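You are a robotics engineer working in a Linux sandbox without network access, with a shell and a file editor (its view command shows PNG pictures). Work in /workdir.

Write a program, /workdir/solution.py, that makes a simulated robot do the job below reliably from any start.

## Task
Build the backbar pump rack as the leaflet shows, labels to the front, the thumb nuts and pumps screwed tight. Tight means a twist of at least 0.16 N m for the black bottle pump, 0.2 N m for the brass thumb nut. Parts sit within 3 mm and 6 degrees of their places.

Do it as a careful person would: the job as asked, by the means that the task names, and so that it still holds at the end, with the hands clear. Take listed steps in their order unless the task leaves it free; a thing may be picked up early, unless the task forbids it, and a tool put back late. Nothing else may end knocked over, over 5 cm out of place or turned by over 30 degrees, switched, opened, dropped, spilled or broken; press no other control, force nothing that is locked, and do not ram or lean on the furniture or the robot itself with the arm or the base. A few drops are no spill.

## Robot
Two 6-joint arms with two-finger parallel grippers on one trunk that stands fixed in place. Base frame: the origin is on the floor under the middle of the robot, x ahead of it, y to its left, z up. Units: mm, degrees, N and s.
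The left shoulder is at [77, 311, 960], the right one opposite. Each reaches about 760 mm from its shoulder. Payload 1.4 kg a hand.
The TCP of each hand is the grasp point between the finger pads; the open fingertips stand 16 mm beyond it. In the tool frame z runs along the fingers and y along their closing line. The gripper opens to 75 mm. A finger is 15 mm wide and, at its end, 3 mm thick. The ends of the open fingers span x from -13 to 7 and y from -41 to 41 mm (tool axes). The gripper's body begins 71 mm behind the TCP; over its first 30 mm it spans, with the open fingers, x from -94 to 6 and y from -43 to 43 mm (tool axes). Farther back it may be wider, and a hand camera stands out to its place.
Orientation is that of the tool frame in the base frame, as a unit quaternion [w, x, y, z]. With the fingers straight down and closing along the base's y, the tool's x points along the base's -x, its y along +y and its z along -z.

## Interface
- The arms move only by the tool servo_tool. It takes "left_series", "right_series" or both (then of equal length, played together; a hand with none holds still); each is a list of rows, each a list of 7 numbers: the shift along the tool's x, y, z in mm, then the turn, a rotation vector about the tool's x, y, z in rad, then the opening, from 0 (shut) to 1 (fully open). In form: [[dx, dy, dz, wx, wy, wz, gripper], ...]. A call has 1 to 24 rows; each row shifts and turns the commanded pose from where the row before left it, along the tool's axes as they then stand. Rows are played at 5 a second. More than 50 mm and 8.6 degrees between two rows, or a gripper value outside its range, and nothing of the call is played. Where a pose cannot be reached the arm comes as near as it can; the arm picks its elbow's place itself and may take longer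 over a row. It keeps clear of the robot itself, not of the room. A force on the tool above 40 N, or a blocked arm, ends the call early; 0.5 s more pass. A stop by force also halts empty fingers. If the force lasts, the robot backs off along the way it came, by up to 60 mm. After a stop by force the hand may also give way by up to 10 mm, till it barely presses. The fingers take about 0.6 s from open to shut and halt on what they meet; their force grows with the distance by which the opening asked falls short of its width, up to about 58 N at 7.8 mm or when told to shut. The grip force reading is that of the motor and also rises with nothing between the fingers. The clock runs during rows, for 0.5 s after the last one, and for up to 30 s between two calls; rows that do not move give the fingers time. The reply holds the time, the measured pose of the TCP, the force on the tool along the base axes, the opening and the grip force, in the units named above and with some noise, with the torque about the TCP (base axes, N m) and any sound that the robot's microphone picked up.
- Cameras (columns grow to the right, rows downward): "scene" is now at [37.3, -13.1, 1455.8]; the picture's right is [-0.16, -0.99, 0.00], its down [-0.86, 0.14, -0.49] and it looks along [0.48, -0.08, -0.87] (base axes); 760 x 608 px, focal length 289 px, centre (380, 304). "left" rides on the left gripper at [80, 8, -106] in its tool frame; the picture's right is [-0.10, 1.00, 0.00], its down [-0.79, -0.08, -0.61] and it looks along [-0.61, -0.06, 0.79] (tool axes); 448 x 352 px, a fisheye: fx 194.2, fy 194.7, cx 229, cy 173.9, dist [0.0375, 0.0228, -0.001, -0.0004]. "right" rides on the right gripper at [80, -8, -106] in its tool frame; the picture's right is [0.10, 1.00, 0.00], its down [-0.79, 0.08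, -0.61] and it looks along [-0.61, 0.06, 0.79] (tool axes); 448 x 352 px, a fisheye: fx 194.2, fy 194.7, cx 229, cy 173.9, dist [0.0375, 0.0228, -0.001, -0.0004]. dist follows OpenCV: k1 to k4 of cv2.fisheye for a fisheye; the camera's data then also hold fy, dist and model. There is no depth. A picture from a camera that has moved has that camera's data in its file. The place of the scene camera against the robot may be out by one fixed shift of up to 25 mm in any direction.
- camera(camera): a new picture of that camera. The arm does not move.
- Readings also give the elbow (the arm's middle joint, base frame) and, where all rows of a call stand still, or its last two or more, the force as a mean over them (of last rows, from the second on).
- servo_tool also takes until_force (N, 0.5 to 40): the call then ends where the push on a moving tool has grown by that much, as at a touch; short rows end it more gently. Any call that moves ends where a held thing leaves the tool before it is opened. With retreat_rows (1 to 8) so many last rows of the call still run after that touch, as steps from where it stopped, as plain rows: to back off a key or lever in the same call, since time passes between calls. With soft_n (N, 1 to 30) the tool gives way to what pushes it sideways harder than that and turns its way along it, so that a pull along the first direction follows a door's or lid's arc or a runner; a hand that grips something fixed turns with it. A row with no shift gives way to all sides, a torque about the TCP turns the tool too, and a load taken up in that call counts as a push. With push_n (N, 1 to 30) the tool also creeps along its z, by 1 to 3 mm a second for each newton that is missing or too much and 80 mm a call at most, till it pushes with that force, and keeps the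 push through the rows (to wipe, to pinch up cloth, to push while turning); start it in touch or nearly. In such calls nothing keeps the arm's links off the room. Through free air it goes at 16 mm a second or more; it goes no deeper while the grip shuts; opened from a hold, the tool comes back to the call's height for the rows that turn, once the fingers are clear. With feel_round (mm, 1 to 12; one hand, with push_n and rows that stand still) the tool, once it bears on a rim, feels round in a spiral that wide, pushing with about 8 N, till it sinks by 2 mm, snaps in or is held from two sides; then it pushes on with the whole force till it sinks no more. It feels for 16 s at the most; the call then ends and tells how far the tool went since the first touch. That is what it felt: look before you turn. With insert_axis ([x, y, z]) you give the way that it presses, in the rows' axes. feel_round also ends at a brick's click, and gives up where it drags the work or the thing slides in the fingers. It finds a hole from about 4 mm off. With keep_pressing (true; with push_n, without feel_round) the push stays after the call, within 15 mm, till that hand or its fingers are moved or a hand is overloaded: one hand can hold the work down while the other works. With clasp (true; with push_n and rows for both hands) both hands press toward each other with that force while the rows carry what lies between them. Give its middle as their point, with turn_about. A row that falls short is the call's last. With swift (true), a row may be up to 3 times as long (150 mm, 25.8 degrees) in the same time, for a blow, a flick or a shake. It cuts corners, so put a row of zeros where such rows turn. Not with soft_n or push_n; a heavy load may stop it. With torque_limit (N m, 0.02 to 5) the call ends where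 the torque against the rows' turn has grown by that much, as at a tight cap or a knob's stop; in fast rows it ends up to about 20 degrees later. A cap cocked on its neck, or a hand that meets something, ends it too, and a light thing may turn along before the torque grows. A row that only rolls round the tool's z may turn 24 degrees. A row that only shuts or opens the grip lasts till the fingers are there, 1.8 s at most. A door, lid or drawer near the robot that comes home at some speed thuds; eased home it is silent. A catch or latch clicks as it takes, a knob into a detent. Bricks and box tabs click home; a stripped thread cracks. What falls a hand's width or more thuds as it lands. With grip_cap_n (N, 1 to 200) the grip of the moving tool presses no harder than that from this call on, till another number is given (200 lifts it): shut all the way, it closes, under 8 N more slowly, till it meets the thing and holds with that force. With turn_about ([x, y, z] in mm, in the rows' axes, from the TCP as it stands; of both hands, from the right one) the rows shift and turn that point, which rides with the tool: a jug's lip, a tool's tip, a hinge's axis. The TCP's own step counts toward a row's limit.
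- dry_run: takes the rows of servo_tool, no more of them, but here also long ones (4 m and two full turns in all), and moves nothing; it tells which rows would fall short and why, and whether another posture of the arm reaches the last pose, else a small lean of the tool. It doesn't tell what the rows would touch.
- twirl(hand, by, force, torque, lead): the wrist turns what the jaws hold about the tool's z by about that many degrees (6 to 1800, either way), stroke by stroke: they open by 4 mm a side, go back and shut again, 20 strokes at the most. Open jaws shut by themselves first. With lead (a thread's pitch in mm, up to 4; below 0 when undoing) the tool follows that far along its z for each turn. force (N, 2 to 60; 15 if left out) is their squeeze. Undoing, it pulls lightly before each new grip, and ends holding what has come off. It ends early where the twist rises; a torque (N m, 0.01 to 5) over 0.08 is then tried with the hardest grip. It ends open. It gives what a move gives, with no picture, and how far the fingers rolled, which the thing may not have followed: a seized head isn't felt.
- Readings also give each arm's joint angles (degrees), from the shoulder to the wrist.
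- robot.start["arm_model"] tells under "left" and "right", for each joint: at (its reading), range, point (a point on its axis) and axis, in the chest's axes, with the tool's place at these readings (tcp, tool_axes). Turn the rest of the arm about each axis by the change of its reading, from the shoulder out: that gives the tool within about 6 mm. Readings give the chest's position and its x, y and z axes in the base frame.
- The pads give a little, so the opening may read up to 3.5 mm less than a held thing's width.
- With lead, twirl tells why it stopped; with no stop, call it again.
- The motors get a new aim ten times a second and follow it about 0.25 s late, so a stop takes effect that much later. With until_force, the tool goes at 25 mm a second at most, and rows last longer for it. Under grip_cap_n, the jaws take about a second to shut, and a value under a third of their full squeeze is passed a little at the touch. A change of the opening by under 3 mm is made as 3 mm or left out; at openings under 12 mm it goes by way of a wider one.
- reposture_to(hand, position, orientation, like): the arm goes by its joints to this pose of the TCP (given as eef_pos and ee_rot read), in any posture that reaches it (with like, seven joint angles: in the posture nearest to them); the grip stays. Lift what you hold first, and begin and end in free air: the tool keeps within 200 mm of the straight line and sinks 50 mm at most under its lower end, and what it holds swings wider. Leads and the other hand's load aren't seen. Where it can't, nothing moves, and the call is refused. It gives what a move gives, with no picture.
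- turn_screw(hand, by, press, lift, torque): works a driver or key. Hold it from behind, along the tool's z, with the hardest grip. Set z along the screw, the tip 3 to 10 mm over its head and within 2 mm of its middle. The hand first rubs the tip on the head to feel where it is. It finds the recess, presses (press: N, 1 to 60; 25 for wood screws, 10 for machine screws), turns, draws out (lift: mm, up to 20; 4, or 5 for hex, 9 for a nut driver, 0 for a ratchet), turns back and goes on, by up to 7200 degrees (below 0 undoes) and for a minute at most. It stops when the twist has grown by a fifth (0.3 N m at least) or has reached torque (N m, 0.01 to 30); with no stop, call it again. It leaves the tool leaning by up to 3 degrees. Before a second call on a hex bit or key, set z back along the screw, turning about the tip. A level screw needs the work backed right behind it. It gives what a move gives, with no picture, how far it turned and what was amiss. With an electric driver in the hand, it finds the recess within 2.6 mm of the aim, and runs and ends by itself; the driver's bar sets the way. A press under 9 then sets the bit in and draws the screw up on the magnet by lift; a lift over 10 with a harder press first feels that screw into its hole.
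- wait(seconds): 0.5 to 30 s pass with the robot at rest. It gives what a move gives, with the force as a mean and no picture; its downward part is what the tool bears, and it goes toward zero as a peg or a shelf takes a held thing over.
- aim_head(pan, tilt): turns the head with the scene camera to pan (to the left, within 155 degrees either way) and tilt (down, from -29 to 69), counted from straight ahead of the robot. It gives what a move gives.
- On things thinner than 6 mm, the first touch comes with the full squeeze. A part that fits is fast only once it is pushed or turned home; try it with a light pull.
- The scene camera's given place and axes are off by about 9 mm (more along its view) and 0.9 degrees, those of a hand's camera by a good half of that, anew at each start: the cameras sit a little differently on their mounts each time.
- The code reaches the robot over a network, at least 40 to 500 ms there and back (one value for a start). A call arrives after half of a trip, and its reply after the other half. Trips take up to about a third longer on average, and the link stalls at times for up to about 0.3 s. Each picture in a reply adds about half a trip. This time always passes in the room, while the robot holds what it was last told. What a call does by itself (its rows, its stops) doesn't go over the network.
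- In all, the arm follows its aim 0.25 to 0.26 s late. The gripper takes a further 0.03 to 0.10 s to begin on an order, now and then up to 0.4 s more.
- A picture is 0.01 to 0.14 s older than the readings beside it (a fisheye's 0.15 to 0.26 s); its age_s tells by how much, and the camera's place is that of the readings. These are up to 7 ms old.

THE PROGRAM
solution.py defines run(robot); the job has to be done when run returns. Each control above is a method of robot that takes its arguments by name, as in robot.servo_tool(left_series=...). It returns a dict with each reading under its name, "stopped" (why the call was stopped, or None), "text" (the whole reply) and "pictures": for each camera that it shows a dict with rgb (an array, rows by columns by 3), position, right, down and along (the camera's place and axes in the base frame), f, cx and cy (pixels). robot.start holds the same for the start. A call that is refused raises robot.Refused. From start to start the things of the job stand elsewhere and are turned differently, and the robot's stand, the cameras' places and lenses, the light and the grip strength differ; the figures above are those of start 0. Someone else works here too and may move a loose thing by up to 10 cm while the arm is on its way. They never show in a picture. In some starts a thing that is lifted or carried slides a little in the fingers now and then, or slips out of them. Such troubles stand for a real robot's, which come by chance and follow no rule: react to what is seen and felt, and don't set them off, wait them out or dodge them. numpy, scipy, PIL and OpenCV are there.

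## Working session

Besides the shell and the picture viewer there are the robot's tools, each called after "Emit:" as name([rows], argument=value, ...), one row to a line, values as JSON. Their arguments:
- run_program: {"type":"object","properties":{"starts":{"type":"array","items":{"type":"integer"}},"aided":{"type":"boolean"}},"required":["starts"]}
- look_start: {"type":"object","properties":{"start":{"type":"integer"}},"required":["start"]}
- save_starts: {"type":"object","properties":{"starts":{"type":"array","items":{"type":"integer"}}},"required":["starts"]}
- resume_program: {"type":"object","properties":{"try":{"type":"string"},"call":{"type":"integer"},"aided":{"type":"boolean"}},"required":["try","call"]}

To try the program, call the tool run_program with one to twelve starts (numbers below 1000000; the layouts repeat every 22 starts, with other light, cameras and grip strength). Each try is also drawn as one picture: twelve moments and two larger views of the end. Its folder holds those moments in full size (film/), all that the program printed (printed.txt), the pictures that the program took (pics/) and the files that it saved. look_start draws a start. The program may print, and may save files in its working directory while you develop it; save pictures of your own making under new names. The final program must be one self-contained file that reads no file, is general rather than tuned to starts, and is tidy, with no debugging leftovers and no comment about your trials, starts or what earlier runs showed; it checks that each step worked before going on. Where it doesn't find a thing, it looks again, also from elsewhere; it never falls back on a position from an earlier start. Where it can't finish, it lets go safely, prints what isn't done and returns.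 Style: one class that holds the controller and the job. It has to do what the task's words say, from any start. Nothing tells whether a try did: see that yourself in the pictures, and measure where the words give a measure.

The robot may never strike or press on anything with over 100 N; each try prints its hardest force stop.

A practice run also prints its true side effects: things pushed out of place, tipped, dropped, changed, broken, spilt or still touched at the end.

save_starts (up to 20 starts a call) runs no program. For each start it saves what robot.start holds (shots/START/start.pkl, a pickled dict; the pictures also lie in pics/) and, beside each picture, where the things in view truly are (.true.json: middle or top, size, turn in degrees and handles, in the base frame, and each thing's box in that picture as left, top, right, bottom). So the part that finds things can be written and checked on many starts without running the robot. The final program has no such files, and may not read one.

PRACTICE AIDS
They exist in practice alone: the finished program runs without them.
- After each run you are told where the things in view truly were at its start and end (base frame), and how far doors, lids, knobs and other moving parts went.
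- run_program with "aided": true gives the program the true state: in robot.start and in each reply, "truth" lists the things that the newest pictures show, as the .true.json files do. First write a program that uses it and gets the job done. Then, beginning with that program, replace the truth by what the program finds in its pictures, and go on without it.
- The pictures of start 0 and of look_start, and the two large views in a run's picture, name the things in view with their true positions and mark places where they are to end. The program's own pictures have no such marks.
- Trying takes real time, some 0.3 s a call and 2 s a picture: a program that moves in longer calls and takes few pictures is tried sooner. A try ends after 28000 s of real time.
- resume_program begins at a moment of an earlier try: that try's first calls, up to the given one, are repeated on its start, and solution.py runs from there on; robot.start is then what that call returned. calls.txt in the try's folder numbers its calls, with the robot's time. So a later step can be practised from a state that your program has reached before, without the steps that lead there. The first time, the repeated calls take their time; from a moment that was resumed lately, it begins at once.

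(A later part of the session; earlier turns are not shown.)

```bash
cd /workdir; cat src/30_shapes.py src/40_fitting.py
```

```text
# ------------------------------------------------------------------ shapes

PRINTED = -1e-6  # in place of a radius: the edge of something printed on its first face


class Shape:
    """Convex solids for hiding and bumping, and samples along the edges for fitting.

    A sample is a point, its edge's direction, the two faces that meet there and the edge's radius.
    """

    def __init__(self, colour=None):
        self.colour, self.samples, self.wires = colour, np.zeros((0, 13)), []
        self.solids, self.bounds, self.skin = np.zeros((0, 10, 4)), np.zeros((0, 2, 3)), np.zeros((0, 3))

    @staticmethod
    def count(length):
        return int(np.ceil(1.3 * np.sqrt(length)))

    def solid(self, corners):
        corners = np.array(corners, float)
        planes = np.unique(ConvexHull(corners).equations.round(4) * [1, 1, 1, -1] + 0.0, axis=0)
        self.solids = np.r_[self.solids, np.resize(planes, (1, 10, 4))]
        self.bounds = np.r_[self.bounds, [[corners.min(0), corners.max(0)]]]
        touches = np.abs(corners @ planes[:, :3].T - planes[:, 3]) < 0.1
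        lines = [np.linspace(corners[a], corners[b], 2 + int(np.linalg.norm(corners[a] - corners[b]) / 8))[1:-1]
                 for a, b in np.argwhere(np.triu(touches.astype(int) @ touches.T, 1) >= 2)]
        self.wires.append(np.concatenate([corners] + lines))
        self.skin = np.concatenate(self.wires)
        return self

    def block(self, *spans):
        return self.solid(list(itertools.product(*spans)))

    def prism(self, x, y, zs, radius):
        ring = apply(turn(2, np.arange(8) * 45.0 + 22.5), 1.04 * radius * X)
        return self.solid(np.r_[ring + [x, y, zs[0]], ring + [x, y, zs[1]]])

    def edge(self, points, direction, face, other, radius=0.0):
        columns = np.broadcast_arrays(points, direction, face, other)
        self.samples = np.r_[self.samples, np.c_[np.hstack(columns), np.full(len(points), radius)]]
        return self

    def line(self, start, end, face, other, radius=0.0):
        start, end = np.asarray(start, float), np.asarray(end, float)
        count = self.count(np.linalg.norm(end - start))
        points = start + (np.arange(count)[:, None] + 0.5) / count * (end - start)
        return self.edge(points, unit(end - start), face, other, radius)

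    def outline(self, *spans, radius=0.0, corner=0.0, sense=1, axes=(0, 1, 2), ends=(0, 1)):
        """Edges of a box; radius rounds them all, corner the upright ones; sense -1 makes it a recess."""
        spans = np.array(spans, float)
        for axis in axes:
            i, j = (axis + 1) % 3, (axis + 2) % 3
            rounding, short = (max(radius, corner), radius) if axis == 2 else (radius, max(radius, corner))
            for a, b in itertools.product((0, 1), repeat=2):
                if axis == 2 or (a if i == 2 else b) in ends:
                    faces = np.eye(3)[[i, j]] * [[2 * a - 1], [2 * b - 1]]
                    middle = spans[[i, j], [a, b]] @ np.abs(faces) - rounding * faces.sum(0)
                    start, end = middle + np.outer(spans[axis] + [short, -short], np.eye(3)[axis])
                    self.line(start, end, *(faces * [sense, sense, 1]), rounding)
        return self

    def box(self, *spans, **rounding):
        return self.block(*spans).outline(*spans, **rounding)

    def recess(self, xs, ys, top):
        return self.outline(xs, ys, (top, top), sense=-1, axes=(0, 1), ends=(1,))

    def rim(self, x, y, z, radius, face=1, sense=1):
        out = apply(turn(2, np.linspace(0, 360, 2 * self.count(6 * radius), endpoint=False)), X)
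        return self.edge([x, y, z] + radius * out, np.cross(Z, out), face * Z, sense * out)

    def rod(self, x, y, zs, radius, rims=(0, 1)):
        for way in (1, -1):
            self.line(*[[x, y, z] for z in zs[::way]], 0 * Z, 0 * Z, radius)
        for end in rims:
            self.rim(x, y, zs[end], radius, 2 * end - 1)
        return self.prism(x, y, zs, radius)


class Part:
    """A thing with a shape and a pose."""

    def __init__(self, name, shape, pose):
        self.name, self.shape, self.pose = name, shape, pose

    def planes(self, grown=0.0):
        planes = self.shape.solids.copy()
        planes[..., :3] = planes[..., :3] @ self.pose[:3, :3].T
        planes[..., 3] += planes[..., :3] @ self.pose[:3, 3] + grown
        return planes


def about(middle, size):
    return middle - size / 2, middle + size / 2


# The parts' frames lie under their middles, with the axes of the rack when they are in place:
# x to the back, y to the left, z up.
COLOURS = ("purple", "orange", "green")
PITCH, POST_Y = 72.0, 123.0
POCKET_X, PAN_X, SLOT_X = 42.3, -23.0, -66.3
BASE_TOP, BLOCK_TOP, RAIL_TOP, POST_TOP, STUD_TOP = 6.9, 28.2, 18.8, 108.1, 122.0
NECK_TOP, PLATE, TUBE, COLLAR_SEAT = 122.6, 4.6, 96.0, 117.5
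STAND_TOP, STAND_PITCH, REST_TOP, HOLDER_FLOOR = 103.0, 75.0, 14.0, 5.0
LEAFLET_LEAN, TABLE_SKIN = 30.0, 4.2


def rack_shape():
    shape = Shape("grey").box((-75, 75), (-135, 135), (0, BASE_TOP))
    shape.box(about(POCKET_X, 60.4), about(0, 208.2), (BASE_TOP, BLOCK_TOP))
    shape.box(about(SLOT_X + 0.2, 16.2), about(0, 207.8), (BASE_TOP, RAIL_TOP))
    for y in (-PITCH, 0, PITCH):
        shape.recess(about(POCKET_X, 49.5), about(y, 49.5), BLOCK_TOP)
        shape.recess(about(SLOT_X, 6.4), about(y, 51.3), RAIL_TOP)
    for side in (-1, 1):
        shape.rod(POCKET_X, side * POST_Y, (BASE_TOP, POST_TOP), 7, rims=(1,))
        shape.rod(POCKET_X, side * POST_Y, (POST_TOP, STUD_TOP), 2.3, rims=(1,))
        for x, y in ((28.6, 85), (-28.6, 85), (0, 104.1)):
            shape.prism(PAN_X + x, side * y, (BASE_TOP, 15.7), 2.5)
    return shape


def bottle_shape(colour):
    shape = Shape(colour).box(about(0, 46.4), about(0, 46.4), (0, 96.9), radius=3.5)
    for side in (-1, 1):
        corners = [(side * 23.4, y, z) for y, z in ((-18, 33.5), (18, 33.5), (18, 83.8), (-18, 83.8))]
        for start, end, inward in zip(corners, corners[1:] + corners[:1], (Z, -Y, -Z, Y)):
            shape.line(start, end, side * X, inward, PRINTED)
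    return shape.rod(0, 0, (99.3, NECK_TOP), 11.3, rims=(1,)).rim(0, 0, NECK_TOP, 9.6, sense=-1)


def keeper_shape():
    shape = Shape("grey").box(about(0, 40), about(0, 270), (0, PLATE))
    for y, radius in ((-POST_Y, 3.4), (-PITCH, 13.2), (0, 13.2), (PITCH, 13.2), (POST_Y, 3.4)):
        shape.rim(0, y, PLATE, radius, sense=-1)
    return shape


def pump_shape():
    shape = Shape("black").rod(0, 0, (0, 17.8), 16).rod(0, 0, (19.5, 24.2), 9, rims=(1,))
    shape.rod(0, 0, (24.2, 33.4), 4.5, rims=()).rod(0, 0, (33.4, 42), 11.3)
    return shape.box((-27.7, -11), about(0, 7.6), (35.3, 41.6), radius=1).prism(0, 0, (-TUBE, 0), 2)


def pan_shape():
    shape = Shape("black").outline(about(0, 48.6), about(0, 199), (0, 15.6), radius=1, corner=3)
    for side in (-1, 1):
        shape.block(about(side * 23, 2.6), about(0, 199), (0, 15.6))
        shape.block(about(0, 48.6), about(side * 98.2, 2.6), (0, 15.6))
    return shape.block(about(0, 46), about(0, 196), (0, 2))


def grate_shape():
    shape = Shape("grey").outline(about(0, 39.8), about(0, 187.6), (10.1, 10.1), axes=(0, 1), ends=(1,))
    return shape.block(about(0, 39.8), about(0, 187.6), (0, 10.1)).rod(0, 0, (10.1, 24.7), 6.2)


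def stand_shape():
    shape = Shape("wood").box(about(0, 226), about(0, 46), (STAND_TOP - 5, STAND_TOP))
    for side in (-1, 1):
        shape.block(about(side * 110, 6), about(0, 46), (0, STAND_TOP - 5))
    return shape


def leaflet_shape():
    shape, tip = Shape("white").outline((0, 0), about(0, 421), (3, 306), axes=(1, 2)), turn(1, LEAFLET_LEAN)
    shape.samples[:, :12] = (shape.samples[:, :12].reshape(-1, 3) @ tip[:3, :3].T).reshape(-1, 12)
    return shape.solid([(x, y, z) for x, z in ((0, 0), (153, 265), (160, 265), (160, 0)) for y in (-210, 210)])


SHAPES = {"rack": rack_shape(), "keeper": keeper_shape(), "pump": pump_shape(), "pan": pan_shape(),
          "grate": grate_shape(), "stand": stand_shape(), "leaflet": leaflet_shape(),
          "nut": Shape("brass").rod(0, 0, (5, 13), 12.9).rod(0, 0, (0, 5), 7, rims=(0,)).rim(0, 0, 13, 3.05, sense=-1),
          "holder": Shape("wood").box(about(0, 32), about(0, 224), (0, 16)),
          "rest": Shape("wood").block(about(0, 44), about(0, 212), (0, REST_TOP - 0.5)),
          **{f"{colour} bottle": bottle_shape(colour) for colour in COLOURS},
          **{f"{colour} tag": Shape(colour).box(about(0, 4.6), about(0, 49.6), (0, 36)) for colour in COLOURS}}
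TABLE = Part("table", Shape().block((-260, 380), about(0, 900), (-40, TABLE_SKIN)), np.eye(4))


@functools.lru_cache(maxsize=200)
def gripper_shape(opening, margin=0.0):
    """Fingers, body, wrist and camera in the tool's frame; all but the fingers are grown by margin."""
    shape = Shape("black")
    sections = ((16, -4, 7, 2.5), (-12, -26, 7.5, 7), (-68, -78, 8, 29))  # z, least and most x, thickness
    for side in (-1, 1):
        for pair in (sections[:2], sections[1:]):
            shape.solid([(x, side * (opening / 2 + y), z) for z, *xs, thick in pair for x in xs for y in (0, thick)])
    grown = np.array([-margin, margin])
    shape.block(*(np.array([(-94, 6), (-46, 46), (-100, -65)]) + grown))
    shape.block(*(np.array([(-75, -13), (-31, 31), (-220, -100)]) + grown))
    if margin:
        shape.block(*(np.array([(-13, 78), (-14, 14), (-130, -116)]) + grown))
        cube = list(itertools.product(*(np.array([(-12, 12), (-20, 20), (-12, 12)]) + grown)))
        shape.solid(apply(shift(87, 0, -116) @ turn(1, -37.6), cube))
    return shape


def finger_outline():
    """The silhouette of the open fingers and the wrist, as the hand's own camera sees it."""
    shape = Shape("black")
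    outer = np.array([(7.15, 39.6, 14), (7.35, 44.2, -12.75), (8, 58.8, -49.7)])
    inner = np.array([(-4.85, 37.1, 13), (-16.5, 37.3, 0.95), (-51.6, 39.35, -40)])
    for side in (-1, 1):
        for corners, facing in ((outer, side), (inner, -side)):
            for start, end in zip(corners, corners[1:]):
                shape.line(start * [1, side, 1], end * [1, side, 1], X, facing * Y)
        shape.line((7.15, side * 37.5, 13.8), (7.15, side * 38.5, 13.8), X, Z)
        shape.line(*[(-43.1, 0, z) for z in (-95, -125)[::side]], 0 * Z, 0 * Z, 28.2)
    return shape


def depth_in(points, planes):
    """The least distance of points from solids; it is negative inside one."""
    if not len(points) or not len(planes):
        return np.inf
    flat = planes.transpose(1, 0, 2).reshape(-1, 4).astype(np.float32)
    return float((flat[:, :3] @ points.T.astype(np.float32) - flat[:, 3:]).reshape(10, -1).max(0).min())


def clearance(moving, poses, obstacles, enough=25.0, floor=True):
    """For each pose of the tool, the gap between parts that ride with it and the table or the obstacles."""
    skin = np.concatenate([apply(p.pose, p.shape.skin) for p in moving])
    planes = np.concatenate([p.planes() for p in moving])
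    others = np.concatenate([apply(p.pose, p.shape.skin) for p in obstacles])
    solids = np.concatenate([p.planes() for p in obstacles])
    middle = np.concatenate([apply(p.pose, p.shape.bounds.mean(1)) for p in obstacles])
    half = np.concatenate([np.ptp(p.shape.bounds, axis=1) / 2 @ np.abs(p.pose[:3, :3]).T for p in obstacles]) + enough
    low, high, gaps = skin.min(0) - enough, skin.max(0) + enough, []
    for pose in poses:
        points, local = apply(pose, skin), apply(inverse(pose), others)
        near = np.all((middle + half > points.min(0)) & (middle - half < points.max(0)), 1)
        top = (middle + half)[near, 2].max(initial=0)
        gaps.append(min(enough, points[:, 2].min() if floor else enough, depth_in(points[points[:, 2] < top], solids[near]),
                        depth_in(local[np.all((local > low) & (local < high), 1)], planes)))
    return np.array(gaps)


# ------------------------------------------------------------------ fitting shapes to pictures

BLOOM = 0.58  # pixels by which a bright face eats into a black one


def ramp(value, start, end):
    return np.clip((value - start) / (end - start), 0, 1)


def likeness(rgb, colour):
    """How well pixels go with a colour, from 0 to 1."""
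    red, green, blue = np.moveaxis(np.log(rgb.astype(np.float32) + 6), -1, 0)
    warm, cool = red - green, blue - green
    if colour == "purple":
        return ramp(cool, -0.05, 0.25) * ramp(warm, 0.08, 0.22)
    if colour == "green":
        return ramp(warm, 0.0, -0.25) * ramp(cool, -0.1, -0.25)
    if colour == "orange":
        return ramp(warm - cool, 0.72, 1.0) * ramp(warm, 0.27, 0.35)
    if colour == "brass":
        return np.maximum(ramp(cool + 1.5 * warm, -0.1, -0.3) * ramp(warm, -0.15, -0.05), 0.5 * ramp(green, 5.4, 5.5))
    if colour == "wood":
        return ramp(warm - cool, 0.25, 0.45)
    grey = ramp(np.hypot(warm, cool), 0.3, 0.17)
    if colour == "black":
        return ramp(green, 4.9, 4.4) * np.maximum(grey, ramp(green, 4.1, 3.6))
    return grey * (ramp(green, 4.3, 4.9) if colour == "white" else ramp(green, 3.7, 4.2))


def hidden(points, eye, planes, own=False):
    """Whether solids lie between points and the eye; own solids don't hide what lies in them."""
    if not len(planes) or not len(points):
        return np.zeros(len(points), bool)
    flat = planes.reshape(-1, 4).astype(np.float32)
    outside = points.astype(np.float32) @ flat[:, :3].T - flat[:, 3]
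    rate = unit(eye - points).astype(np.float32) @ flat[:, :3].T
    meet = (-outside / np.where(np.abs(rate) < 1e-6, 1e-6, rate)).reshape(len(points), *planes.shape[:2])
    entering = (rate <= -1e-6).reshape(meet.shape)
    enter, leave = np.where(entering, meet, -1e6).max(2), np.where(entering, 1e6, meet).min(2)
    distance = np.linalg.norm(eye - points, axis=1, keepdims=True)
    return np.any((enter < leave) & ((enter if own else leave) > 0.8) & (enter < distance) & (leave < distance), 1)


def contour(part, view, blockers):
    """The part's edges that the view should show: points, pixels, outward pixel normals, pixels per mm."""
    samples, eye = part.shape.samples, view.pose[:3, 3]
    direction, face, other = (samples[:, i:i + 3] @ part.pose[:3, :3].T for i in (3, 6, 9))
    axis, radius = apply(part.pose, samples[:, :3]), samples[:, 12]
    out = unit(np.cross(direction, eye - axis))
    out *= np.where(np.sum(out * (face * (radius[:, None] >= 0) + other), 1, keepdims=True) < 0, -1, 1)
    facing = [np.sum(f * unit(eye - axis - radius[:, None] * f), 1) for f in (face, other)]
    shows = np.select([radius > 0, radius < 0], [facing[0] * facing[1] <= 0, facing[0] > 0.25], np.maximum(*facing) > 0.05)
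    slope = np.clip(radius / np.linalg.norm(np.cross(direction, eye - axis), axis=1), 0, 0.9)[:, None]
    toward = unit(eye - axis - direction * np.sum(direction * (eye - axis), 1, keepdims=True))
    points = axis + radius[:, None] * (out * np.sqrt(1 - slope ** 2) + toward * slope)
    pixels = view.project(points)
    index = np.flatnonzero(shows & view.inside(pixels))
    index = index[~hidden(points[index], eye, part.planes(-0.3), own=True)]
    others = [b.planes(-0.3) for b in blockers if b is not part] + [view.blind]
    index = index[~hidden(points[index], eye, np.concatenate(others))]
    points, pixels = points[index], pixels[index]
    motion = np.stack([view.project(points + 0.05 * e) - pixels for e in np.eye(3)], -1) / 0.05
    along = np.einsum("nij,nj->ni", motion, direction[index])
    normal = unit(along[:, ::-1] * [1, -1])
    gain = np.einsum("ni,nij->nj", normal, motion)
    sign = np.where(np.sum(gain * out[index], 1, keepdims=True) < 0, -1, 1)
    return index, points, pixels, normal * sign, gain * sign


def edge_strength(view, pixels, normal, reach, colour):
    """How much of an edge there is at half-pixel steps across each sample."""
    steps = np.arange(-2 * reach - 4, 2 * reach + 5)[None, :, None] / 2
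    across = (pixels[:, None] + steps * normal[:, None]).astype(np.float32)
    along = (normal[:, None, ::-1] * [1, -1]).astype(np.float32)
    rgb = view.rgb.astype(np.float32)
    profile = sum(cv2.remap(rgb, across + k * along, None, cv2.INTER_CUBIC, borderMode=cv2.BORDER_REPLICATE)
                  for k in (-1.1, 0, 1.1)).clip(0) / 3
    slope = 2 * np.sqrt(np.mean(ndimage.gaussian_filter1d(profile, 1.1, axis=1, order=1) ** 2, 2))[:, 4:-4]
    peak = np.ones(slope.shape, bool)
    peak[:, [0, -1]] = False
    peak[:, 1:-1] = (slope[:, 1:-1] >= slope[:, :-2]) & (slope[:, 1:-1] > slope[:, 2:])
    before, after = np.roll(slope, 1, 1), np.roll(slope, -1, 1)
    place = steps[:, 4:-4, 0] + 0.25 * (before - after) / np.minimum(before + after - 2 * slope, -1e-6)
    light = profile.mean(2) + 1
    place += BLOOM * (light[:, 7:-1] - light[:, 1:-7]) / (light[:, 7:-1] + light[:, 1:-7])
    gate = likeness(profile, colour) if colour else np.ones(light.shape)
    gate = (0.15 + 0.85 * np.maximum(gate[:, 1:-7], gate[:, 2:-6])) * view.inside(across[:, 4:-4])
    return np.where(peak, place, 0), peak * gate * slope ** 2 / (slope ** 2 + 7 ** 2) * (slope > 2.5)


def fit(loose, parts, views, blockers=(), rounds=3):
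    """Moves what is loose till the parts' edges lie on those in the views.

    loose lists groups as (parts or views, the frame they move in, spread of that twist).
    Gives for each part the share and the number of its samples that were found, and the twists' doubt.
    """
    spread = np.concatenate([group[2] for group in loose]) + 1e-4
    state, random = np.zeros(len(spread)), np.random.default_rng(0)
    for stage in range(rounds):
        sights = [(part, view, *contour(part, view, list(parts) + list(blockers))) for part in parts for view in views]
        sights = [s for s in sights if len(s[2])]
        if not sights:
            return np.zeros(len(parts)), np.zeros(len(parts)), spread
        slope = np.concatenate([np.hstack([
            (any(part is m for m in members) - any(view is m for m in members))
            * np.c_[gain @ frame[:3, :3], np.radians(np.cross(points - frame[:3, 3], gain)) @ frame[:3, :3]]
            for members, frame, _ in loose]) for part, view, _, points, _, _, gain in sights])
        width = np.percentile(np.linalg.norm(slope * spread, axis=1), 80) if stage == 0 else 0
        reach = int(np.clip(2.5 * width + 3, 3 if stage > 1 else 5, 40))
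        place, strength = map(np.concatenate, zip(*[
            edge_strength(view, pixels, normal, reach, part.shape.colour) for part, view, _, _, pixels, normal, _ in sights]))
        step = search(slope, strength, spread, width, random) if width > 0.8 else np.zeros(len(spread))
        for blur in (1.2, 1.0, 0.8, 0.6, 0.5, 0.5):
            miss = place - (slope @ step)[:, None]
            belief = strength * np.exp(-0.5 * (miss / blur) ** 2)
            best = belief.argmax(1)[:, None]
            weight, miss = (np.take_along_axis(a, best, 1)[:, 0] for a in (belief, miss))
            normal = slope.T @ (weight[:, None] * slope) + np.diag(spread ** -2)
            step += np.linalg.solve(normal, slope.T @ (weight * miss) - (state + step) / spread ** 2)
        state += step
        for (members, frame, _), twist in zip(loose, step.reshape(-1, 6)):
            for member in members:
                member.pose = frame @ from_twist(twist) @ inverse(frame) @ member.pose
    owner = np.concatenate([np.full(len(s[2]), [p is s[0] for p in parts].index(True)) for s in sights])
    found = np.bincount(owner, (strength * (np.abs(place - (slope @ step)[:, None]) < 0.9)).max(1), len(parts))
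    return found / np.maximum(np.bincount(owner, minlength=len(parts)), 1), found, np.sqrt(np.diag(np.linalg.inv(normal)))


def search(slope, strength, spread, width, random):
    """The step that puts most samples on edges, by drawing ever closer round the best so far."""
    rows = random.permutation(len(slope))[:400]
    slope, strength, middle = slope[rows], strength[rows], strength.shape[1] // 2
    steps, scale = random.normal(size=(1500, len(spread))) * spread, 1.0
    while True:
        blur = max(0.7, 0.3 * width * scale)
        table = strength.copy()
        for k in range(1, int(5 * blur)):
            near = strength[:, k:], strength[:, :-k]
            for into, source in zip((table[:, :-k], table[:, k:]), near):
                np.maximum(into, source * np.exp(-0.125 * (k / blur) ** 2), out=into)
        table[:, [0, -1]] = table.mean(1, keepdims=True)
        column = np.clip(np.rint(2 * steps @ slope.T).astype(int) + middle, 0, 2 * middle)
        score = table[np.arange(len(rows)), column].sum(1) - np.sum((steps / spread) ** 2, 1) * len(rows) / 400
        best = steps[np.argsort(-score)[:25]]
        if width * scale < 0.5:
            return best[0]
        scale *= 0.55
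        steps = np.r_[best, np.repeat(best, 24, 0) + random.normal(size=(600, len(spread))) * spread * scale * 0.5]


def tint(points, views, colour, blockers):
    """How well each point goes with a colour, over the views that show it, and how much was seen of it."""
    planes = [b.planes(-0.5) for b in blockers]
    total, weights = np.zeros((2, len(points)))
    for view in views:
        pixels, eye = view.project(points), view.pose[:3, 3]
        seen = np.flatnonzero(view.inside(pixels))
        seen = seen[~hidden(points[seen], eye, np.concatenate(planes + [view.blind]))]
        column, row = np.rint(pixels[seen]).astype(int).T
        weight = 1e5 / np.sum((points[seen] - eye) ** 2, 1)
        total[seen] += weight * likeness(view.rgb[row, column], colour)
        weights[seen] += weight
    return total / (weights + 0.01), weights


def grid(*axes):
    return np.array(list(itertools.product(*map(np.atleast_1d, axes))), float)


@functools.cache
def template(shape):
    """Points within a shape, and points in a band round it, by which to know it from above."""
    if shape is SHAPES["rack"]:
        along, across = np.linspace(-128, 128, 14), np.linspace(-68, 68, 7)
        return grid(across, along, 8), np.r_[grid(across, (-146, 146), 8), grid((-88, 110), along, 8)]
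    if shape is SHAPES["leaflet"]:
        tip, heights = turn(1, LEAFLET_LEAN), (30, 90, 150, 280)
        return (apply(tip, grid(0, np.linspace(-198, 198, 9), heights)),
                apply(tip, np.r_[grid(0, (-224, 224), heights), grid(0, np.linspace(-198, 198, 6), 325)]))
    random = np.random.default_rng(0)
    bounds = shape.bounds[shape.bounds[:, 1, 2] > 1]
    low, high = bounds[:, 0].min(0), bounds[:, 1].max(0)
    flat = high[2] < 30
    points = random.uniform(low - [10, 10, 0], high + [10, 10, 0], (6000, 3))
    points[:, 2] = min(high[2], 12) - 1 if flat else np.clip(np.round(points[:, 2] / 15) * 15, 15, high[2] - 4)
    outside = (points @ shape.solids[..., :3].transpose(0, 2, 1) - shape.solids[:, None, :, 3]).max(2).min(0)
    within = np.all((points[:, :2] > low[:2]) & (points[:, :2] < high[:2]), 1)
    return points[within if flat else outside < 0][:80], points[~within & (outside > 3)][:80]


def guesses(views, shape, height, known, middle, reach, yaws, count=4, cell=4):
    """The likeliest upright poses of a shape at a height, by its colour in what the known parts leave of the views."""
    inner, outer = (points + height * Z for points in template(shape))
    margin = int(np.linalg.norm(np.r_[inner, outer][:, :2], axis=1).max() / cell) + 2
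    size = (2 * np.asarray(reach) / cell).astype(int) + 1
    xs, ys = (middle[i] - reach[i] + cell * np.arange(-margin, size[i] + margin) for i in (0, 1))
    masks = [(likeness(view.rgb, shape.colour), view.open_sight(known)) for view in views]

    @functools.cache
    def level(z):
        cells = np.stack(np.broadcast_arrays(xs[:, None], ys, z), -1).astype(np.float32)
        total, weights = 0.01, 0.1
        for view, (like, clear) in zip(views, masks):
            pixels = view.project(cells).astype(np.float32)
            weight = cv2.remap(clear, pixels, None, cv2.INTER_NEAREST) * 1e5 / np.sum((cells - view.pose[:3, 3]) ** 2, -1)
            total, weights = total + weight * cv2.remap(like, pixels, None, cv2.INTER_LINEAR), weights + weight
        return (total / weights).astype(np.float32)

    def mean_at(points):
        cells = np.rint(points[:, :2] / cell).astype(int) + margin
        return sum(level(round(z))[i:i + size[0], j:j + size[1]] for (i, j), z in zip(cells, points[:, 2])) / len(points)

    score = np.array([mean_at(apply(turn(2, yaw), inner)) - mean_at(apply(turn(2, yaw), outer)) for yaw in yaws])
    found, apart = [], int(24 / cell)
    for _ in range(count):
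        k, i, j = np.unravel_index(score.argmax(), score.shape)
        found.append((score[k, i, j], flat_pose(xs[i + margin], ys[j + margin], height, yaws[k])))
        score[:, max(i - apart, 0):i + apart + 1, max(j - apart, 0):j + apart + 1] = -1
    return found
```

```bash
cd /workdir; cat src/45_grips.py src/50_control.py
```

```text
# ------------------------------------------------------------------ how parts are handled

PAD = np.array([0, 0, 8.0])  # the middle of the fingers' pads; a tilted finger ends about 10 lower
TILTS, ROUND = np.arange(15, 86, 5.0), np.arange(-180, 180, 7.5)


class Handling:
    """The grips for a kind of part, and the heights by which it is taken and put.

    A hold is a point of the part for the middle of the pads, the azimuths of the tool, the part's width
    there and a penalty. lift takes the part clear of where it lies, depth is the way from the mouth of
    its place to its seat, slack its room in that mouth, and play how much wider than it the fingers open.
    """

    def __init__(self, holds, lift, depth, slack, force, play=16, past=0.0, stands=True,
                 tail=0.0, torque=None, pitch=None):
        self.lift, self.depth, self.slack, self.force, self.play = lift, depth, slack, force, play
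        self.stands, self.tail, self.torque, self.pitch = stands, tail, torque, pitch
        rows = np.array([(*point, azimuth, tilt, width, penalty)
                         for point, azimuths, width, penalty in holds for azimuth in azimuths for tilt in TILTS])
        x, y, z, azimuth, tilt, self.widths, penalty = rows.T
        self.grips = flat_pose(x, y, z, azimuth) @ shift(past) @ pointing(0, tilt) @ shift(*-PAD)
        self.penalties = penalty + ((tilt - 42) / 17) ** 2


HANDLING = {
    "bottle": Handling([((0, 0, 112), ROUND, 23, 0)], 30, BLOCK_TOP - BASE_TOP, 1.5, 45, play=22, past=4),
    "keeper": Handling([((0, y, 7.2), (-90, 90), 40, abs(y) / 25) for y in np.arange(-120, 121, 12)],
                       25, BASE_TOP + NECK_TOP - POST_TOP, 1.1, 50, stands=False),
    "nut": Handling([((0, 0, 12.5), ROUND, 25.5, 0)], 25, STUD_TOP - POST_TOP - PLATE, 1.0, 50, torque=0.32, pitch=1),
    "pump": Handling([((0, 0, 13.2), ROUND, 32, 0)], TUBE + 12, BASE_TOP + NECK_TOP - COLLAR_SEAT, 1.2, 45,
                     past=2, stands=False, tail=TUBE, torque=0.27, pitch=3),
    "pan": Handling([((0, side * 98.5, 14.7), (0, 180), 2.5, 3) for side in (-1, 1)]
                    + [((side * 23.2, y, 14.7), (-90, 90), 2.5, abs(y) / 40) for side in (-1, 1) for y in (-60, -30, 0, 30, 60)]
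                    + [((0, y, 14.7), (-90, 90), 49, abs(y) / 40 - 2) for y in (-70, -40, 0, 40, 70)], 25, 9, 1.7, 40, play=9),
    "grate": Handling([((0, 0, 22.5), ROUND, 12.4, 0)], 25, 13.6, 1.7, 40),
    "tag": Handling([((0, 0, 27), (0,), 50, 0), ((0, 0, 27), (-90, 90), 5, 0)], 25, RAIL_TOP - BASE_TOP, 0.8, 25, play=12, stands=False),
}


def kind_of(name):
    return next(kind for kind in HANDLING if kind in name)


JITTER = (0.25, 0.25, 0.25, 0.05, 0.05, 0.05)  # how far one picture's camera may be from where it is reckoned
PLAY = (0.3, 0.3, 0.1, 0.05, 0.05, 0.15)  # how far a part may have shifted in the rack since the last picture
Plan = collections.namedtuple("Plan", "name hand grip width goal worth")


def copy_of(part):
    return Part(part.name, part.shape, part.pose)


def landing_spots(slack):
    """Where to try a part, ahead of and beside the middle of its place, the likeliest first.

    The camera judges distance worst, and a part that is pressed on a rim slides ahead by itself.
    """
    spots = grid(1.3 * np.arange(-3, 4), 1.0 * np.arange(-2, 3)) * max(slack, 1)
    spots = spots[np.argsort(np.linalg.norm(spots / [1.7, 1], axis=1) + 0.01 * spots[:, 0])]
    return np.r_[spots[:1], spots[:5], spots[:19]] - [0.4, 0]


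def assembly_steps():
    """For each step of the leaflet: the like parts that will do, the part that takes one, and its seats on that."""
    either_way, any_way = turn(2, np.array([0, 180])), turn(2, np.arange(0, 360, 30))
    row = list(zip(COLOURS, (PITCH, 0, -PITCH)))
    rolled = np.concatenate([shift(POCKET_X, 0, POST_TOP + roll / 4) @ turn(1, -roll) @ either_way for roll in (0, 6, 12)])
    return [*(([f"{colour} bottle"], "rack", shift(POCKET_X, y, BASE_TOP) @ either_way) for colour, y in row),
            (["keeper"], "rack", rolled),
            *((["nut 1", "nut 2"], "rack", shift(POCKET_X, y, POST_TOP + PLATE) @ any_way) for y in (POST_Y, -POST_Y)),
            *((["pump 1", "pump 2", "pump 3"], f"{COLOURS[i]} bottle", shift(z=COLLAR_SEAT - BASE_TOP) @ any_way) for i in (2, 1, 0)),
            (["pan"], "rack", shift(PAN_X, 0, BASE_TOP) @ either_way),
            (["grate"], "pan", shift(z=2) @ either_way),
            *(([f"{colour} tag"], "rack", shift(SLOT_X, y, BASE_TOP)[None]) for colour, y in row)]


# ------------------------------------------------------------------ the robot

TABLE_HEIGHT = 740.0
PARKED = np.array([-60.0, 0, 88, 80, 90, 0])
STANDOFF = 45.0
# Where each hand takes its first pictures: bearing from the rack's, distance, height, azimuth, tilt, roll.
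TOUR = ((45, 250, 270, -15, 5, 0), (38, 370, 270, -50, 35, 20), (28, 460, 280, -50, 50, -15),
        (12, 445, 300, 10, 55, 25), (5, 340, 270, 35, 20, -20), (-14, 330, 260, 35, 10, 25),
        (-7, 490, 270, 55, 45, 0), (6, 510, 250, 0, 35, -25), (20, 330, 330, -20, 40, 0))


class Trouble(Exception):
    """A step that did not work; it may be tried again."""


class Stopped(Trouble):
    """A move that the robot has ended early."""


class Friction:
    """Learns by how much an arm's joints trail their commands, and which way each last moved."""

    def __init__(self):
        self.band = np.c_[np.zeros(6), FRICTION]  # for each joint: middle and half width
        self.doubt = np.tile(np.diag([0.2, 0.12]) ** 2, (6, 1, 1))
        self.heading = np.zeros(6)

    def lead(self, heading):
        return self.band[:, 0] + heading * self.band[:, 1]

    def forget(self, angle):
        self.doubt[:, 0, 0] += np.square(angle)

    def learn(self, trailing, moving, noise):
        for j in np.flatnonzero(moving):
            slope = np.array([1, np.sign(self.heading[j])])
            gain = self.doubt[j] @ slope / (slope @ self.doubt[j] @ slope + noise ** 2)
            self.band[j] += gain * np.clip(trailing[j] - slope @ self.band[j], -1, 1)
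            self.doubt[j] -= np.outer(gain, slope @ self.doubt[j])
        self.band = np.c_[self.band[:, 0].clip(-0.8, 0.8), self.band[:, 1].clip(0.5 * FRICTION, 1.5 * FRICTION)]


class RackBuilder:
    """Poses are in the rack's frame, with z = 0 on the table, once the survey has found the rack."""

    def __init__(self, robot):
        self.robot, self.reply = robot, robot.start
        self.aim = {hand: self.read_pose(hand) for hand in SIDE}
        self.opening = dict.fromkeys(SIDE, OPEN)
        self.base = {hand: shift(z=-TABLE_HEIGHT) for hand in SIDE}
        self.zeros = {hand: np.zeros(6) for hand in SIDE}
        self.mount = {hand: inverse(self.aim[hand]) @ View(robot.start["pictures"][hand]).pose for hand in SIDE}
        self.friction = {hand: Friction() for hand in SIDE}
        self.parts, self.held, self.built = {}, dict.fromkeys(SIDE), ["rack"]
        self.tried, self.vacated, self.lost = [], [], set()

    # -------------------------------------------------------------- where the hands are

    def read_pose(self, hand):
        pose = shift(*self.reply[f"{hand}_eef_pos"])
        pose[:3, :3] = Rotation.from_quat(self.reply[f"{hand}_ee_rot"], scalar_first=True).as_matrix()
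        return pose

    def gap(self, hand):
        return self.reply[f"{hand}_opening"]

    def read_joints(self, hand):
        """The joint angles that agree best with the readings of both the joints and the pose."""
        joints, read = np.delete(self.reply[f"{hand}_joint angles"], 2), self.read_pose(hand)
        pose = forward(hand, joints)
        slope, miss = jacobian(hand, joints, pose[:3, 3]), np.r_[read[:3, 3] - pose[:3, 3], to_twist(read @ inverse(pose))[3:]]
        return joints + np.linalg.solve(slope.T @ slope + np.eye(6), slope.T @ miss)

    def trailing(self, hand):
        return solve_arm(hand, self.aim[hand])[0] - self.read_joints(hand)

    def link_angles(self, hand):
        """Joint readings with bending and backlash added, but without the errors of the joints' zeros."""
        joints = self.read_joints(hand)
        return joints + sag(hand, joints) - BACKLASH * self.friction[hand].heading

    def joints(self, hand):
        return self.link_angles(hand) + self.zeros[hand]

    def tool(self, hand, joints=None):
        return self.base[hand] @ forward(hand, self.joints(hand) if joints is None else joints)

    def reach(self, hand, poses):
        """Joint angles for poses of the tool, and how much the arm has to spare there."""
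        joints, spare = solve_arm(hand, inverse(self.base[hand]) @ poses)
        read = joints - self.zeros[hand]
        return joints, np.minimum(spare, 2 * np.minimum(read - JOINT_MIN, JOINT_MAX - read).min(-1))

    def look(self, hand):
        view = View(self.robot.camera(camera=hand)["pictures"][hand], hand)
        view.joints, view.opening, view.mount = self.link_angles(hand), self.gap(hand), self.mount[hand]
        view.pose = self.tool(hand) @ view.mount
        return view

    # -------------------------------------------------------------- moving

    def play(self, hand, aims, openings=None, **options):
        """Sends commanded poses, one a row, with the opening in mm for each."""
        openings = np.broadcast_to(self.opening[hand] if openings is None else openings, len(aims))
        rows, stretch = [], 3 if options.get("swift") else 1
        for aim, opening in zip(aims, openings):
            for pose in between(self.aim[hand], aim, 48 * stretch, 8.3 * stretch):
                twist = to_twist(inverse(self.aim[hand]) @ pose)
                step, spin = twist[:3].round(1), np.radians(twist[3:]).round(4)  # as fine as the robot takes them
                rows.append([*step.tolist(), *spin.tolist(), float(np.clip(opening / OPEN, 0, 1))])
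                self.aim[hand] = self.aim[hand] @ from_twist(np.r_[step, np.degrees(spin)])
        for i in range(0, len(rows), 24):
            self.reply = self.robot.servo_tool(**{f"{hand}_series": rows[i:i + 24]}, **options)
            self.opening[hand] = OPEN * rows[i:i + 24][-1][6]
            if self.reply["stopped"]:
                reason = self.reply["stopped"]
                self.resync(hand)
                raise Stopped(f"the {hand} arm {reason}")

    def drive(self, hand, path, free=True, **options):
        """Takes the joints along a path of true angles, each led by its friction; free says that nothing is touched.

        A joint that is to stand still gets a command in the middle of its friction, which holds it best.
        """
        friction, read = self.friction[hand], self.read_joints(hand)
        steps = np.diff(np.r_[[self.joints(hand)], path], axis=0)
        side = np.clip((self.trailing(hand) - friction.band[:, 0]) / friction.band[:, 1], -1, 1) * steps.any(0)
        heading, run, commands = friction.heading, np.zeros(6), []
        for joints, step in zip(path, steps):
            side, heading = (np.clip(state + step / 0.12, -1, 1) for state in (side, heading))
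            run = np.clip(run + step / 0.3, -1, 1)
            commands.append(joints - self.zeros[hand] - sag(hand, joints) + BACKLASH * heading + friction.lead(side))
        friction.forget(0.08 + 0.002 * np.abs(steps).sum(0).max())
        self.play(hand, forward(hand, np.clip(commands, JOINT_MIN - 1, JOINT_MAX + 1)), **options)
        moving = (np.abs(run) > 0.9) & (run * side > 0.8)
        friction.heading = np.where(moving, np.sign(run), np.clip(friction.heading + (self.read_joints(hand) - read) / BACKLASH, -1, 1))
        self.note_drive(hand, path, run, side, free)
        if "out of reach" in self.reply["text"]:
            self.resync(hand)
        elif free and np.abs(self.trailing(hand)).max() < 2.2:
            friction.learn(self.trailing(hand), moving, 0.2)

    def note_drive(self, *a):
        pass

    def follow(self, hand, poses, **options):
        joints, spare = self.reach(hand, np.asarray(poses))
        if spare.min() < -1:
            raise Trouble(f"the {hand} arm can't reach that far")
        self.drive(hand, joints, **options)

    def resync(self, hand):
        """Makes the arm's command known again."""
        pose = forward(hand, self.read_joints(hand) + self.friction[hand].band[:, 0])
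        quaternion = Rotation.from_matrix(pose[:3, :3]).as_quat(scalar_first=True)
        self.reply = self.robot.reposture_to(hand=hand, position=pose[:3, 3].tolist(), orientation=quaternion.tolist())
        self.aim[hand] = pose

    def glide(self, hand, goal, step=12, **options):
        self.follow(hand, between(self.tool(hand), goal, step, 6), **options)

    def swing(self, hand, joints):
        """Goes by the joints, through air that is known to be free."""
        start = self.joints(hand)
        count = int(np.abs(joints - start).max() / 4.5) + 2
        self.drive(hand, np.linspace(start, joints, count)[1:])

    def slopes(self, hand, spot):
        """The shift of a spot (tool frame) and the turn of the tool, per degree of each joint."""
        joints = self.joints(hand)
        return np.kron(np.eye(2), self.base[hand][:3, :3]) @ jacobian(hand, joints, apply(forward(hand, joints), spot))

    def nudge(self, hand, steps):
        """Moves single joints by small steps, each with a run-up from above or from the side that it last came from."""
        way = np.where([1, 0, 0, 0, 1, 1] * (self.friction[hand].heading < 0), -1, 1)
        start = way * np.minimum(way * steps - RUN_UP, 0) * (steps != 0)
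        self.drive(hand, self.joints(hand) + start + np.outer([0, 0, 0.4, 0.7, 0.88, 1], steps - start))

    def settle(self, hand, goal, spot, enough, hover=0.0, length=0.0):
        """Trims joints till a spot (tool frame) is where the goal pose has it; gives the miss that is left.

        With hover the spot stays that high, at the place from which a dip takes it there.
        length is that of a part whose ends have to be in place too.
        """
        weights = np.array([1, 1, 0.7, 0.12, 0.12, 0.08 + np.radians(length / 2)])
        for trial in range(9):
            slope, tool = self.slopes(hand, spot), self.tool(hand)
            miss = np.r_[apply(goal, spot) - apply(tool, spot), to_twist(goal @ inverse(tool))[3:]]
            rise, height = slope[2], -miss[2]
            if hover:
                slope, miss = slope - np.outer(slope[:, 1], rise / rise[1]), miss + slope[:, 1] * height / rise[1]
            error = np.linalg.norm(weights * miss)
            steps = best_steps(weights[:, None] * slope, weights * miss) * (error > enough * (1 + trial / 8))
            if hover and not -5.5 < height + rise @ steps - hover < 7:
                steps[1] = (hover - height - rise @ steps) / rise[1]
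            self.say("  settle", trial, height, miss, steps)
            if trial == 8 or not steps.any():
                return error
            self.nudge(hand, steps)

    def dip(self, hand, spot, depth):
        """Lowers a spot (tool frame) by the shoulder joint alone, or lifts it."""
        shares = np.linspace(0, 1, int(max(depth / 2.5, -depth / 5)) + 2)[1:]
        step = np.eye(6)[1] * -depth / self.slopes(hand, spot)[2, 1]
        self.drive(hand, self.joints(hand) + np.outer(shares, step), free=depth < 0)

    def set_opening(self, hand, opening, **options):
        self.play(hand, [self.aim[hand]], opening, **options)

    # -------------------------------------------------------------- keeping clear

    def obstacles(self, hand, without=()):
        other = next(h for h in SIDE if h != hand)
        away = list(without) + [self.held[hand] and self.held[hand].name]
        return ([part for name, part in self.parts.items() if name not in away]
                + [Part("other hand", gripper_shape(round(self.gap(other)), 20), self.tool(other))])

    def riding(self, hand, opening=None):
        """The gripper and what it holds, in the tool's frame."""
        opening = max(self.gap(hand), self.opening[hand]) if opening is None else opening
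        return [Part("gripper", gripper_shape(round(opening), 4), np.eye(4))] + [p for p in [self.held[hand]] if p]

    def arm_gap(self, hand, joints, obstacles):
        """The gap between the obstacles and the forearm with the link that follows it."""
        elbow, knee, wrist = (apply(self.base[hand], frame[:3, 3]) for frame in links(hand, joints)[2:5])
        points = np.r_[np.linspace(elbow, knee, 6)[2:], np.linspace(knee, wrist, 3)[1:]]
        return depth_in(points, np.concatenate([p.planes() for p in obstacles])) - 42

    def detours(self, hand, pose):
        """Joint angles for the pose and for poses above it, drawn back toward the shoulder."""
        back = unit((apply(self.base[hand], shoulder(hand)) - pose[:3, 3]) * [1, 1, 0])
        found = [self.reach(hand, pose)[0]]
        for lift, pull in ((30, 0), (70, 0), (120, 0), (170, 0), (30, 50), (80, 60), (140, 60), (200, 70), (150, 140), (260, 150)):
            joints, spare = self.reach(hand, shift(*(lift * Z + pull * back)) @ pose @ turn(1, np.array([0, -8, -16])))
            found += list(joints[spare > 3][:1])
        return found

    def travel(self, hand, goal):
        """Takes the hand to a pose by the shortest way found that keeps clear of everything."""
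        moving, obstacles, start = self.riding(hand), self.obstacles(hand), self.tool(hand)
        ends = np.array([start, goal])
        room = clearance(moving, ends, obstacles)
        stops = self.detours(hand, start), self.detours(hand, goal)

        def length(a, b):
            return np.abs(b - a) @ [9, 8, 7, 3.5, 3, 2] / 1.8

        @functools.cache
        def leg(a, b):
            a, b = stops[a[0]][a[1]], stops[b[0]][b[1]]
            path = np.linspace(a, b, int(length(a, b) / 9) + 2)[1:]
            poses = self.tool(hand, path)
            apart = np.linalg.norm(poses[:, None, :3, 3] - ends[:, :3, 3], axis=2)
            gaps = clearance(moving, poses, obstacles)
            return path, gaps, np.min(gaps - np.minimum(18, np.min(room - 1.5 + 0.25 * apart, 1)))

        routes = sorted(itertools.product(range(len(stops[0])), range(len(stops[1]))), key=lambda r: sum(
            map(length, (stops[0][0], stops[0][r[0]], stops[1][r[1]]), (stops[0][r[0]], stops[1][r[1]], stops[1][0]))))
        best, margin = None, -12
        for i, j in routes:
            legs = [((0, 0), (0, i)), ((1, j), (1, 0)), ((0, i), (1, j))]
            if all(leg(*pair)[2] > margin for pair in legs):
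                best, margin = [leg(*legs[k]) for k in (0, 2, 1)], min(leg(*pair)[2] for pair in legs)
                if margin >= 0:
                    break
        if best is None or min(b[1].min() for b in best) < min(1, room.min() - 2):
            raise Trouble(f"no free way for the {hand} hand")
        path, gaps = (np.concatenate([b[k] for b in best]) for k in (0, 1))
        path, gaps = np.r_[[stops[0][0]], path], np.r_[room[0], gaps]
        strides = np.r_[0, np.maximum(length(path[:-1], path[1:]), 1e-3)]
        covered = np.cumsum(strides)
        speed = np.minimum(np.clip(1.6 * ndimage.minimum_filter1d(gaps, 3), 10, 40), 10 + np.minimum(covered, covered[-1] - covered))
        clock = np.cumsum(strides / speed)
        ticks = np.linspace(0, clock[-1], int(clock[-1]) + 2)[1:]
        self.drive(hand, np.transpose([np.interp(ticks, clock, column) for column in path.T]))

    def park(self, hand):
        self.travel(hand, self.tool(hand, PARKED))

    # -------------------------------------------------------------- calibration

    def camera_pose(self, hand, link_angles, errors):
        seat = shift(*shoulder(hand)) @ from_twist(errors[12:]) @ shift(*-shoulder(hand))
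        return self.base[hand] @ seat @ forward(hand, link_angles + errors[:6]) @ self.mount[hand] @ from_twist(errors[6:12])

    def find_mount(self, hand, views):
        """Seats the camera on its gripper by the outline of the fingers, which all views share."""
        steady = copy.copy(views[0])
        steady.rgb = np.percentile([view.rgb for view in views], 60, axis=0).astype(np.uint8)
        steady.pose, steady.mount = self.mount[hand], None
        fingers = Part("fingers", finger_outline(), np.eye(4))
        share = fit([([steady], shift(*steady.pose[:3, 3]), [5, 4, 5, 0.4, 0.4, 0.4])], [fingers], [steady])[0]
        if share[0] < 0.5:
            raise Trouble(f"the {hand} camera doesn't see its fingers")
        self.mount[hand] = steady.pose
        for view in views:
            view.pose, view.mount = self.tool(hand, view.joints) @ steady.pose, steady.pose

    def calibrate(self, views):
        """Finds the errors of the joints' zeros and of the seats from features that the pictures share."""
        features = [find_features(view, ndimage.binary_erosion(view.open_sight(), iterations=3)) for view in views]
        matches = {(i, j): match_features(features[i][1], features[j][1])
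                   for i, j in itertools.combinations(range(len(views)), 2)
                   if views[i].pose[:3, 2] @ views[j].pose[:3, 2] > 0.5}
        count, own = len(views), {"left": slice(0, 18), "right": slice(18, 36)}
        spread = np.r_[ERROR_SPREAD, ERROR_SPREAD, np.tile([0.3, 0.3, 0.3, 0.06, 0.06, 0.06], count)]
        state = np.zeros(len(spread))
        for tolerance in (0.12, 0.05, 0.015, 0.006):
            points, *sightings = landmarks(views, [f[0] for f in features], matches, tolerance)
            if len(points) < 100:
                raise Trouble("the hand cameras see too little to calibrate the arms")
            for _ in range(6):
                slope = np.c_[np.zeros((6 * count, 36)), np.eye(6 * count)]
                for i, view in enumerate(views):
                    first, *nudged = (self.camera_pose(view.hand, view.joints, state[own[view.hand]] + nudge)
                                      for nudge in np.r_[np.zeros((1, 18)), 0.01 * np.eye(18)])
                    slope[6 * i:6 * i + 6, own[view.hand]] = np.transpose([to_twist(inverse(first) @ p) for p in nudged]) / 0.01
                normal, pull, follow, self.error = reduce_bundle(views, points, *sightings)
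                step = np.linalg.solve(slope.T @ normal @ slope + np.diag(spread ** -2), slope.T @ pull - state / spread ** 2)
                state, points = state + step, follow(slope @ step)
                for view, twist in zip(views, state[36:].reshape(-1, 6)):
                    view.pose = self.camera_pose(view.hand, view.joints, state[own[view.hand]]) @ from_twist(twist)
        for hand in SIDE:
            errors = state[own[hand]]
            self.base[hand] = self.base[hand] @ shift(*shoulder(hand)) @ from_twist(errors[12:]) @ shift(*-shoulder(hand))
            self.zeros[hand], self.mount[hand] = errors[:6], self.mount[hand] @ from_twist(errors[6:12])
        self.state, self.points = state, len(points)

    def take_tour(self, hand):
        """Pictures of the table from high above it, in many postures."""
        middle = apply(self.base[hand], shoulder(hand)) * [1, 1, 0]
        toward, side, views = np.degrees(np.arctan2(-middle[1], -middle[0])), SIDE[hand], []
        for bearing, distance, height, azimuth, tilt, roll in TOUR:
            pose = shift(*middle) @ turn(2, toward + side * bearing) @ shift(distance, 0, height)
            self.swing(hand, self.reach(hand, pose @ pointing(side * azimuth, tilt) @ turn(2, roll))[0])
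            views.append(self.look(hand))
        self.swing(hand, PARKED)
        return views
```

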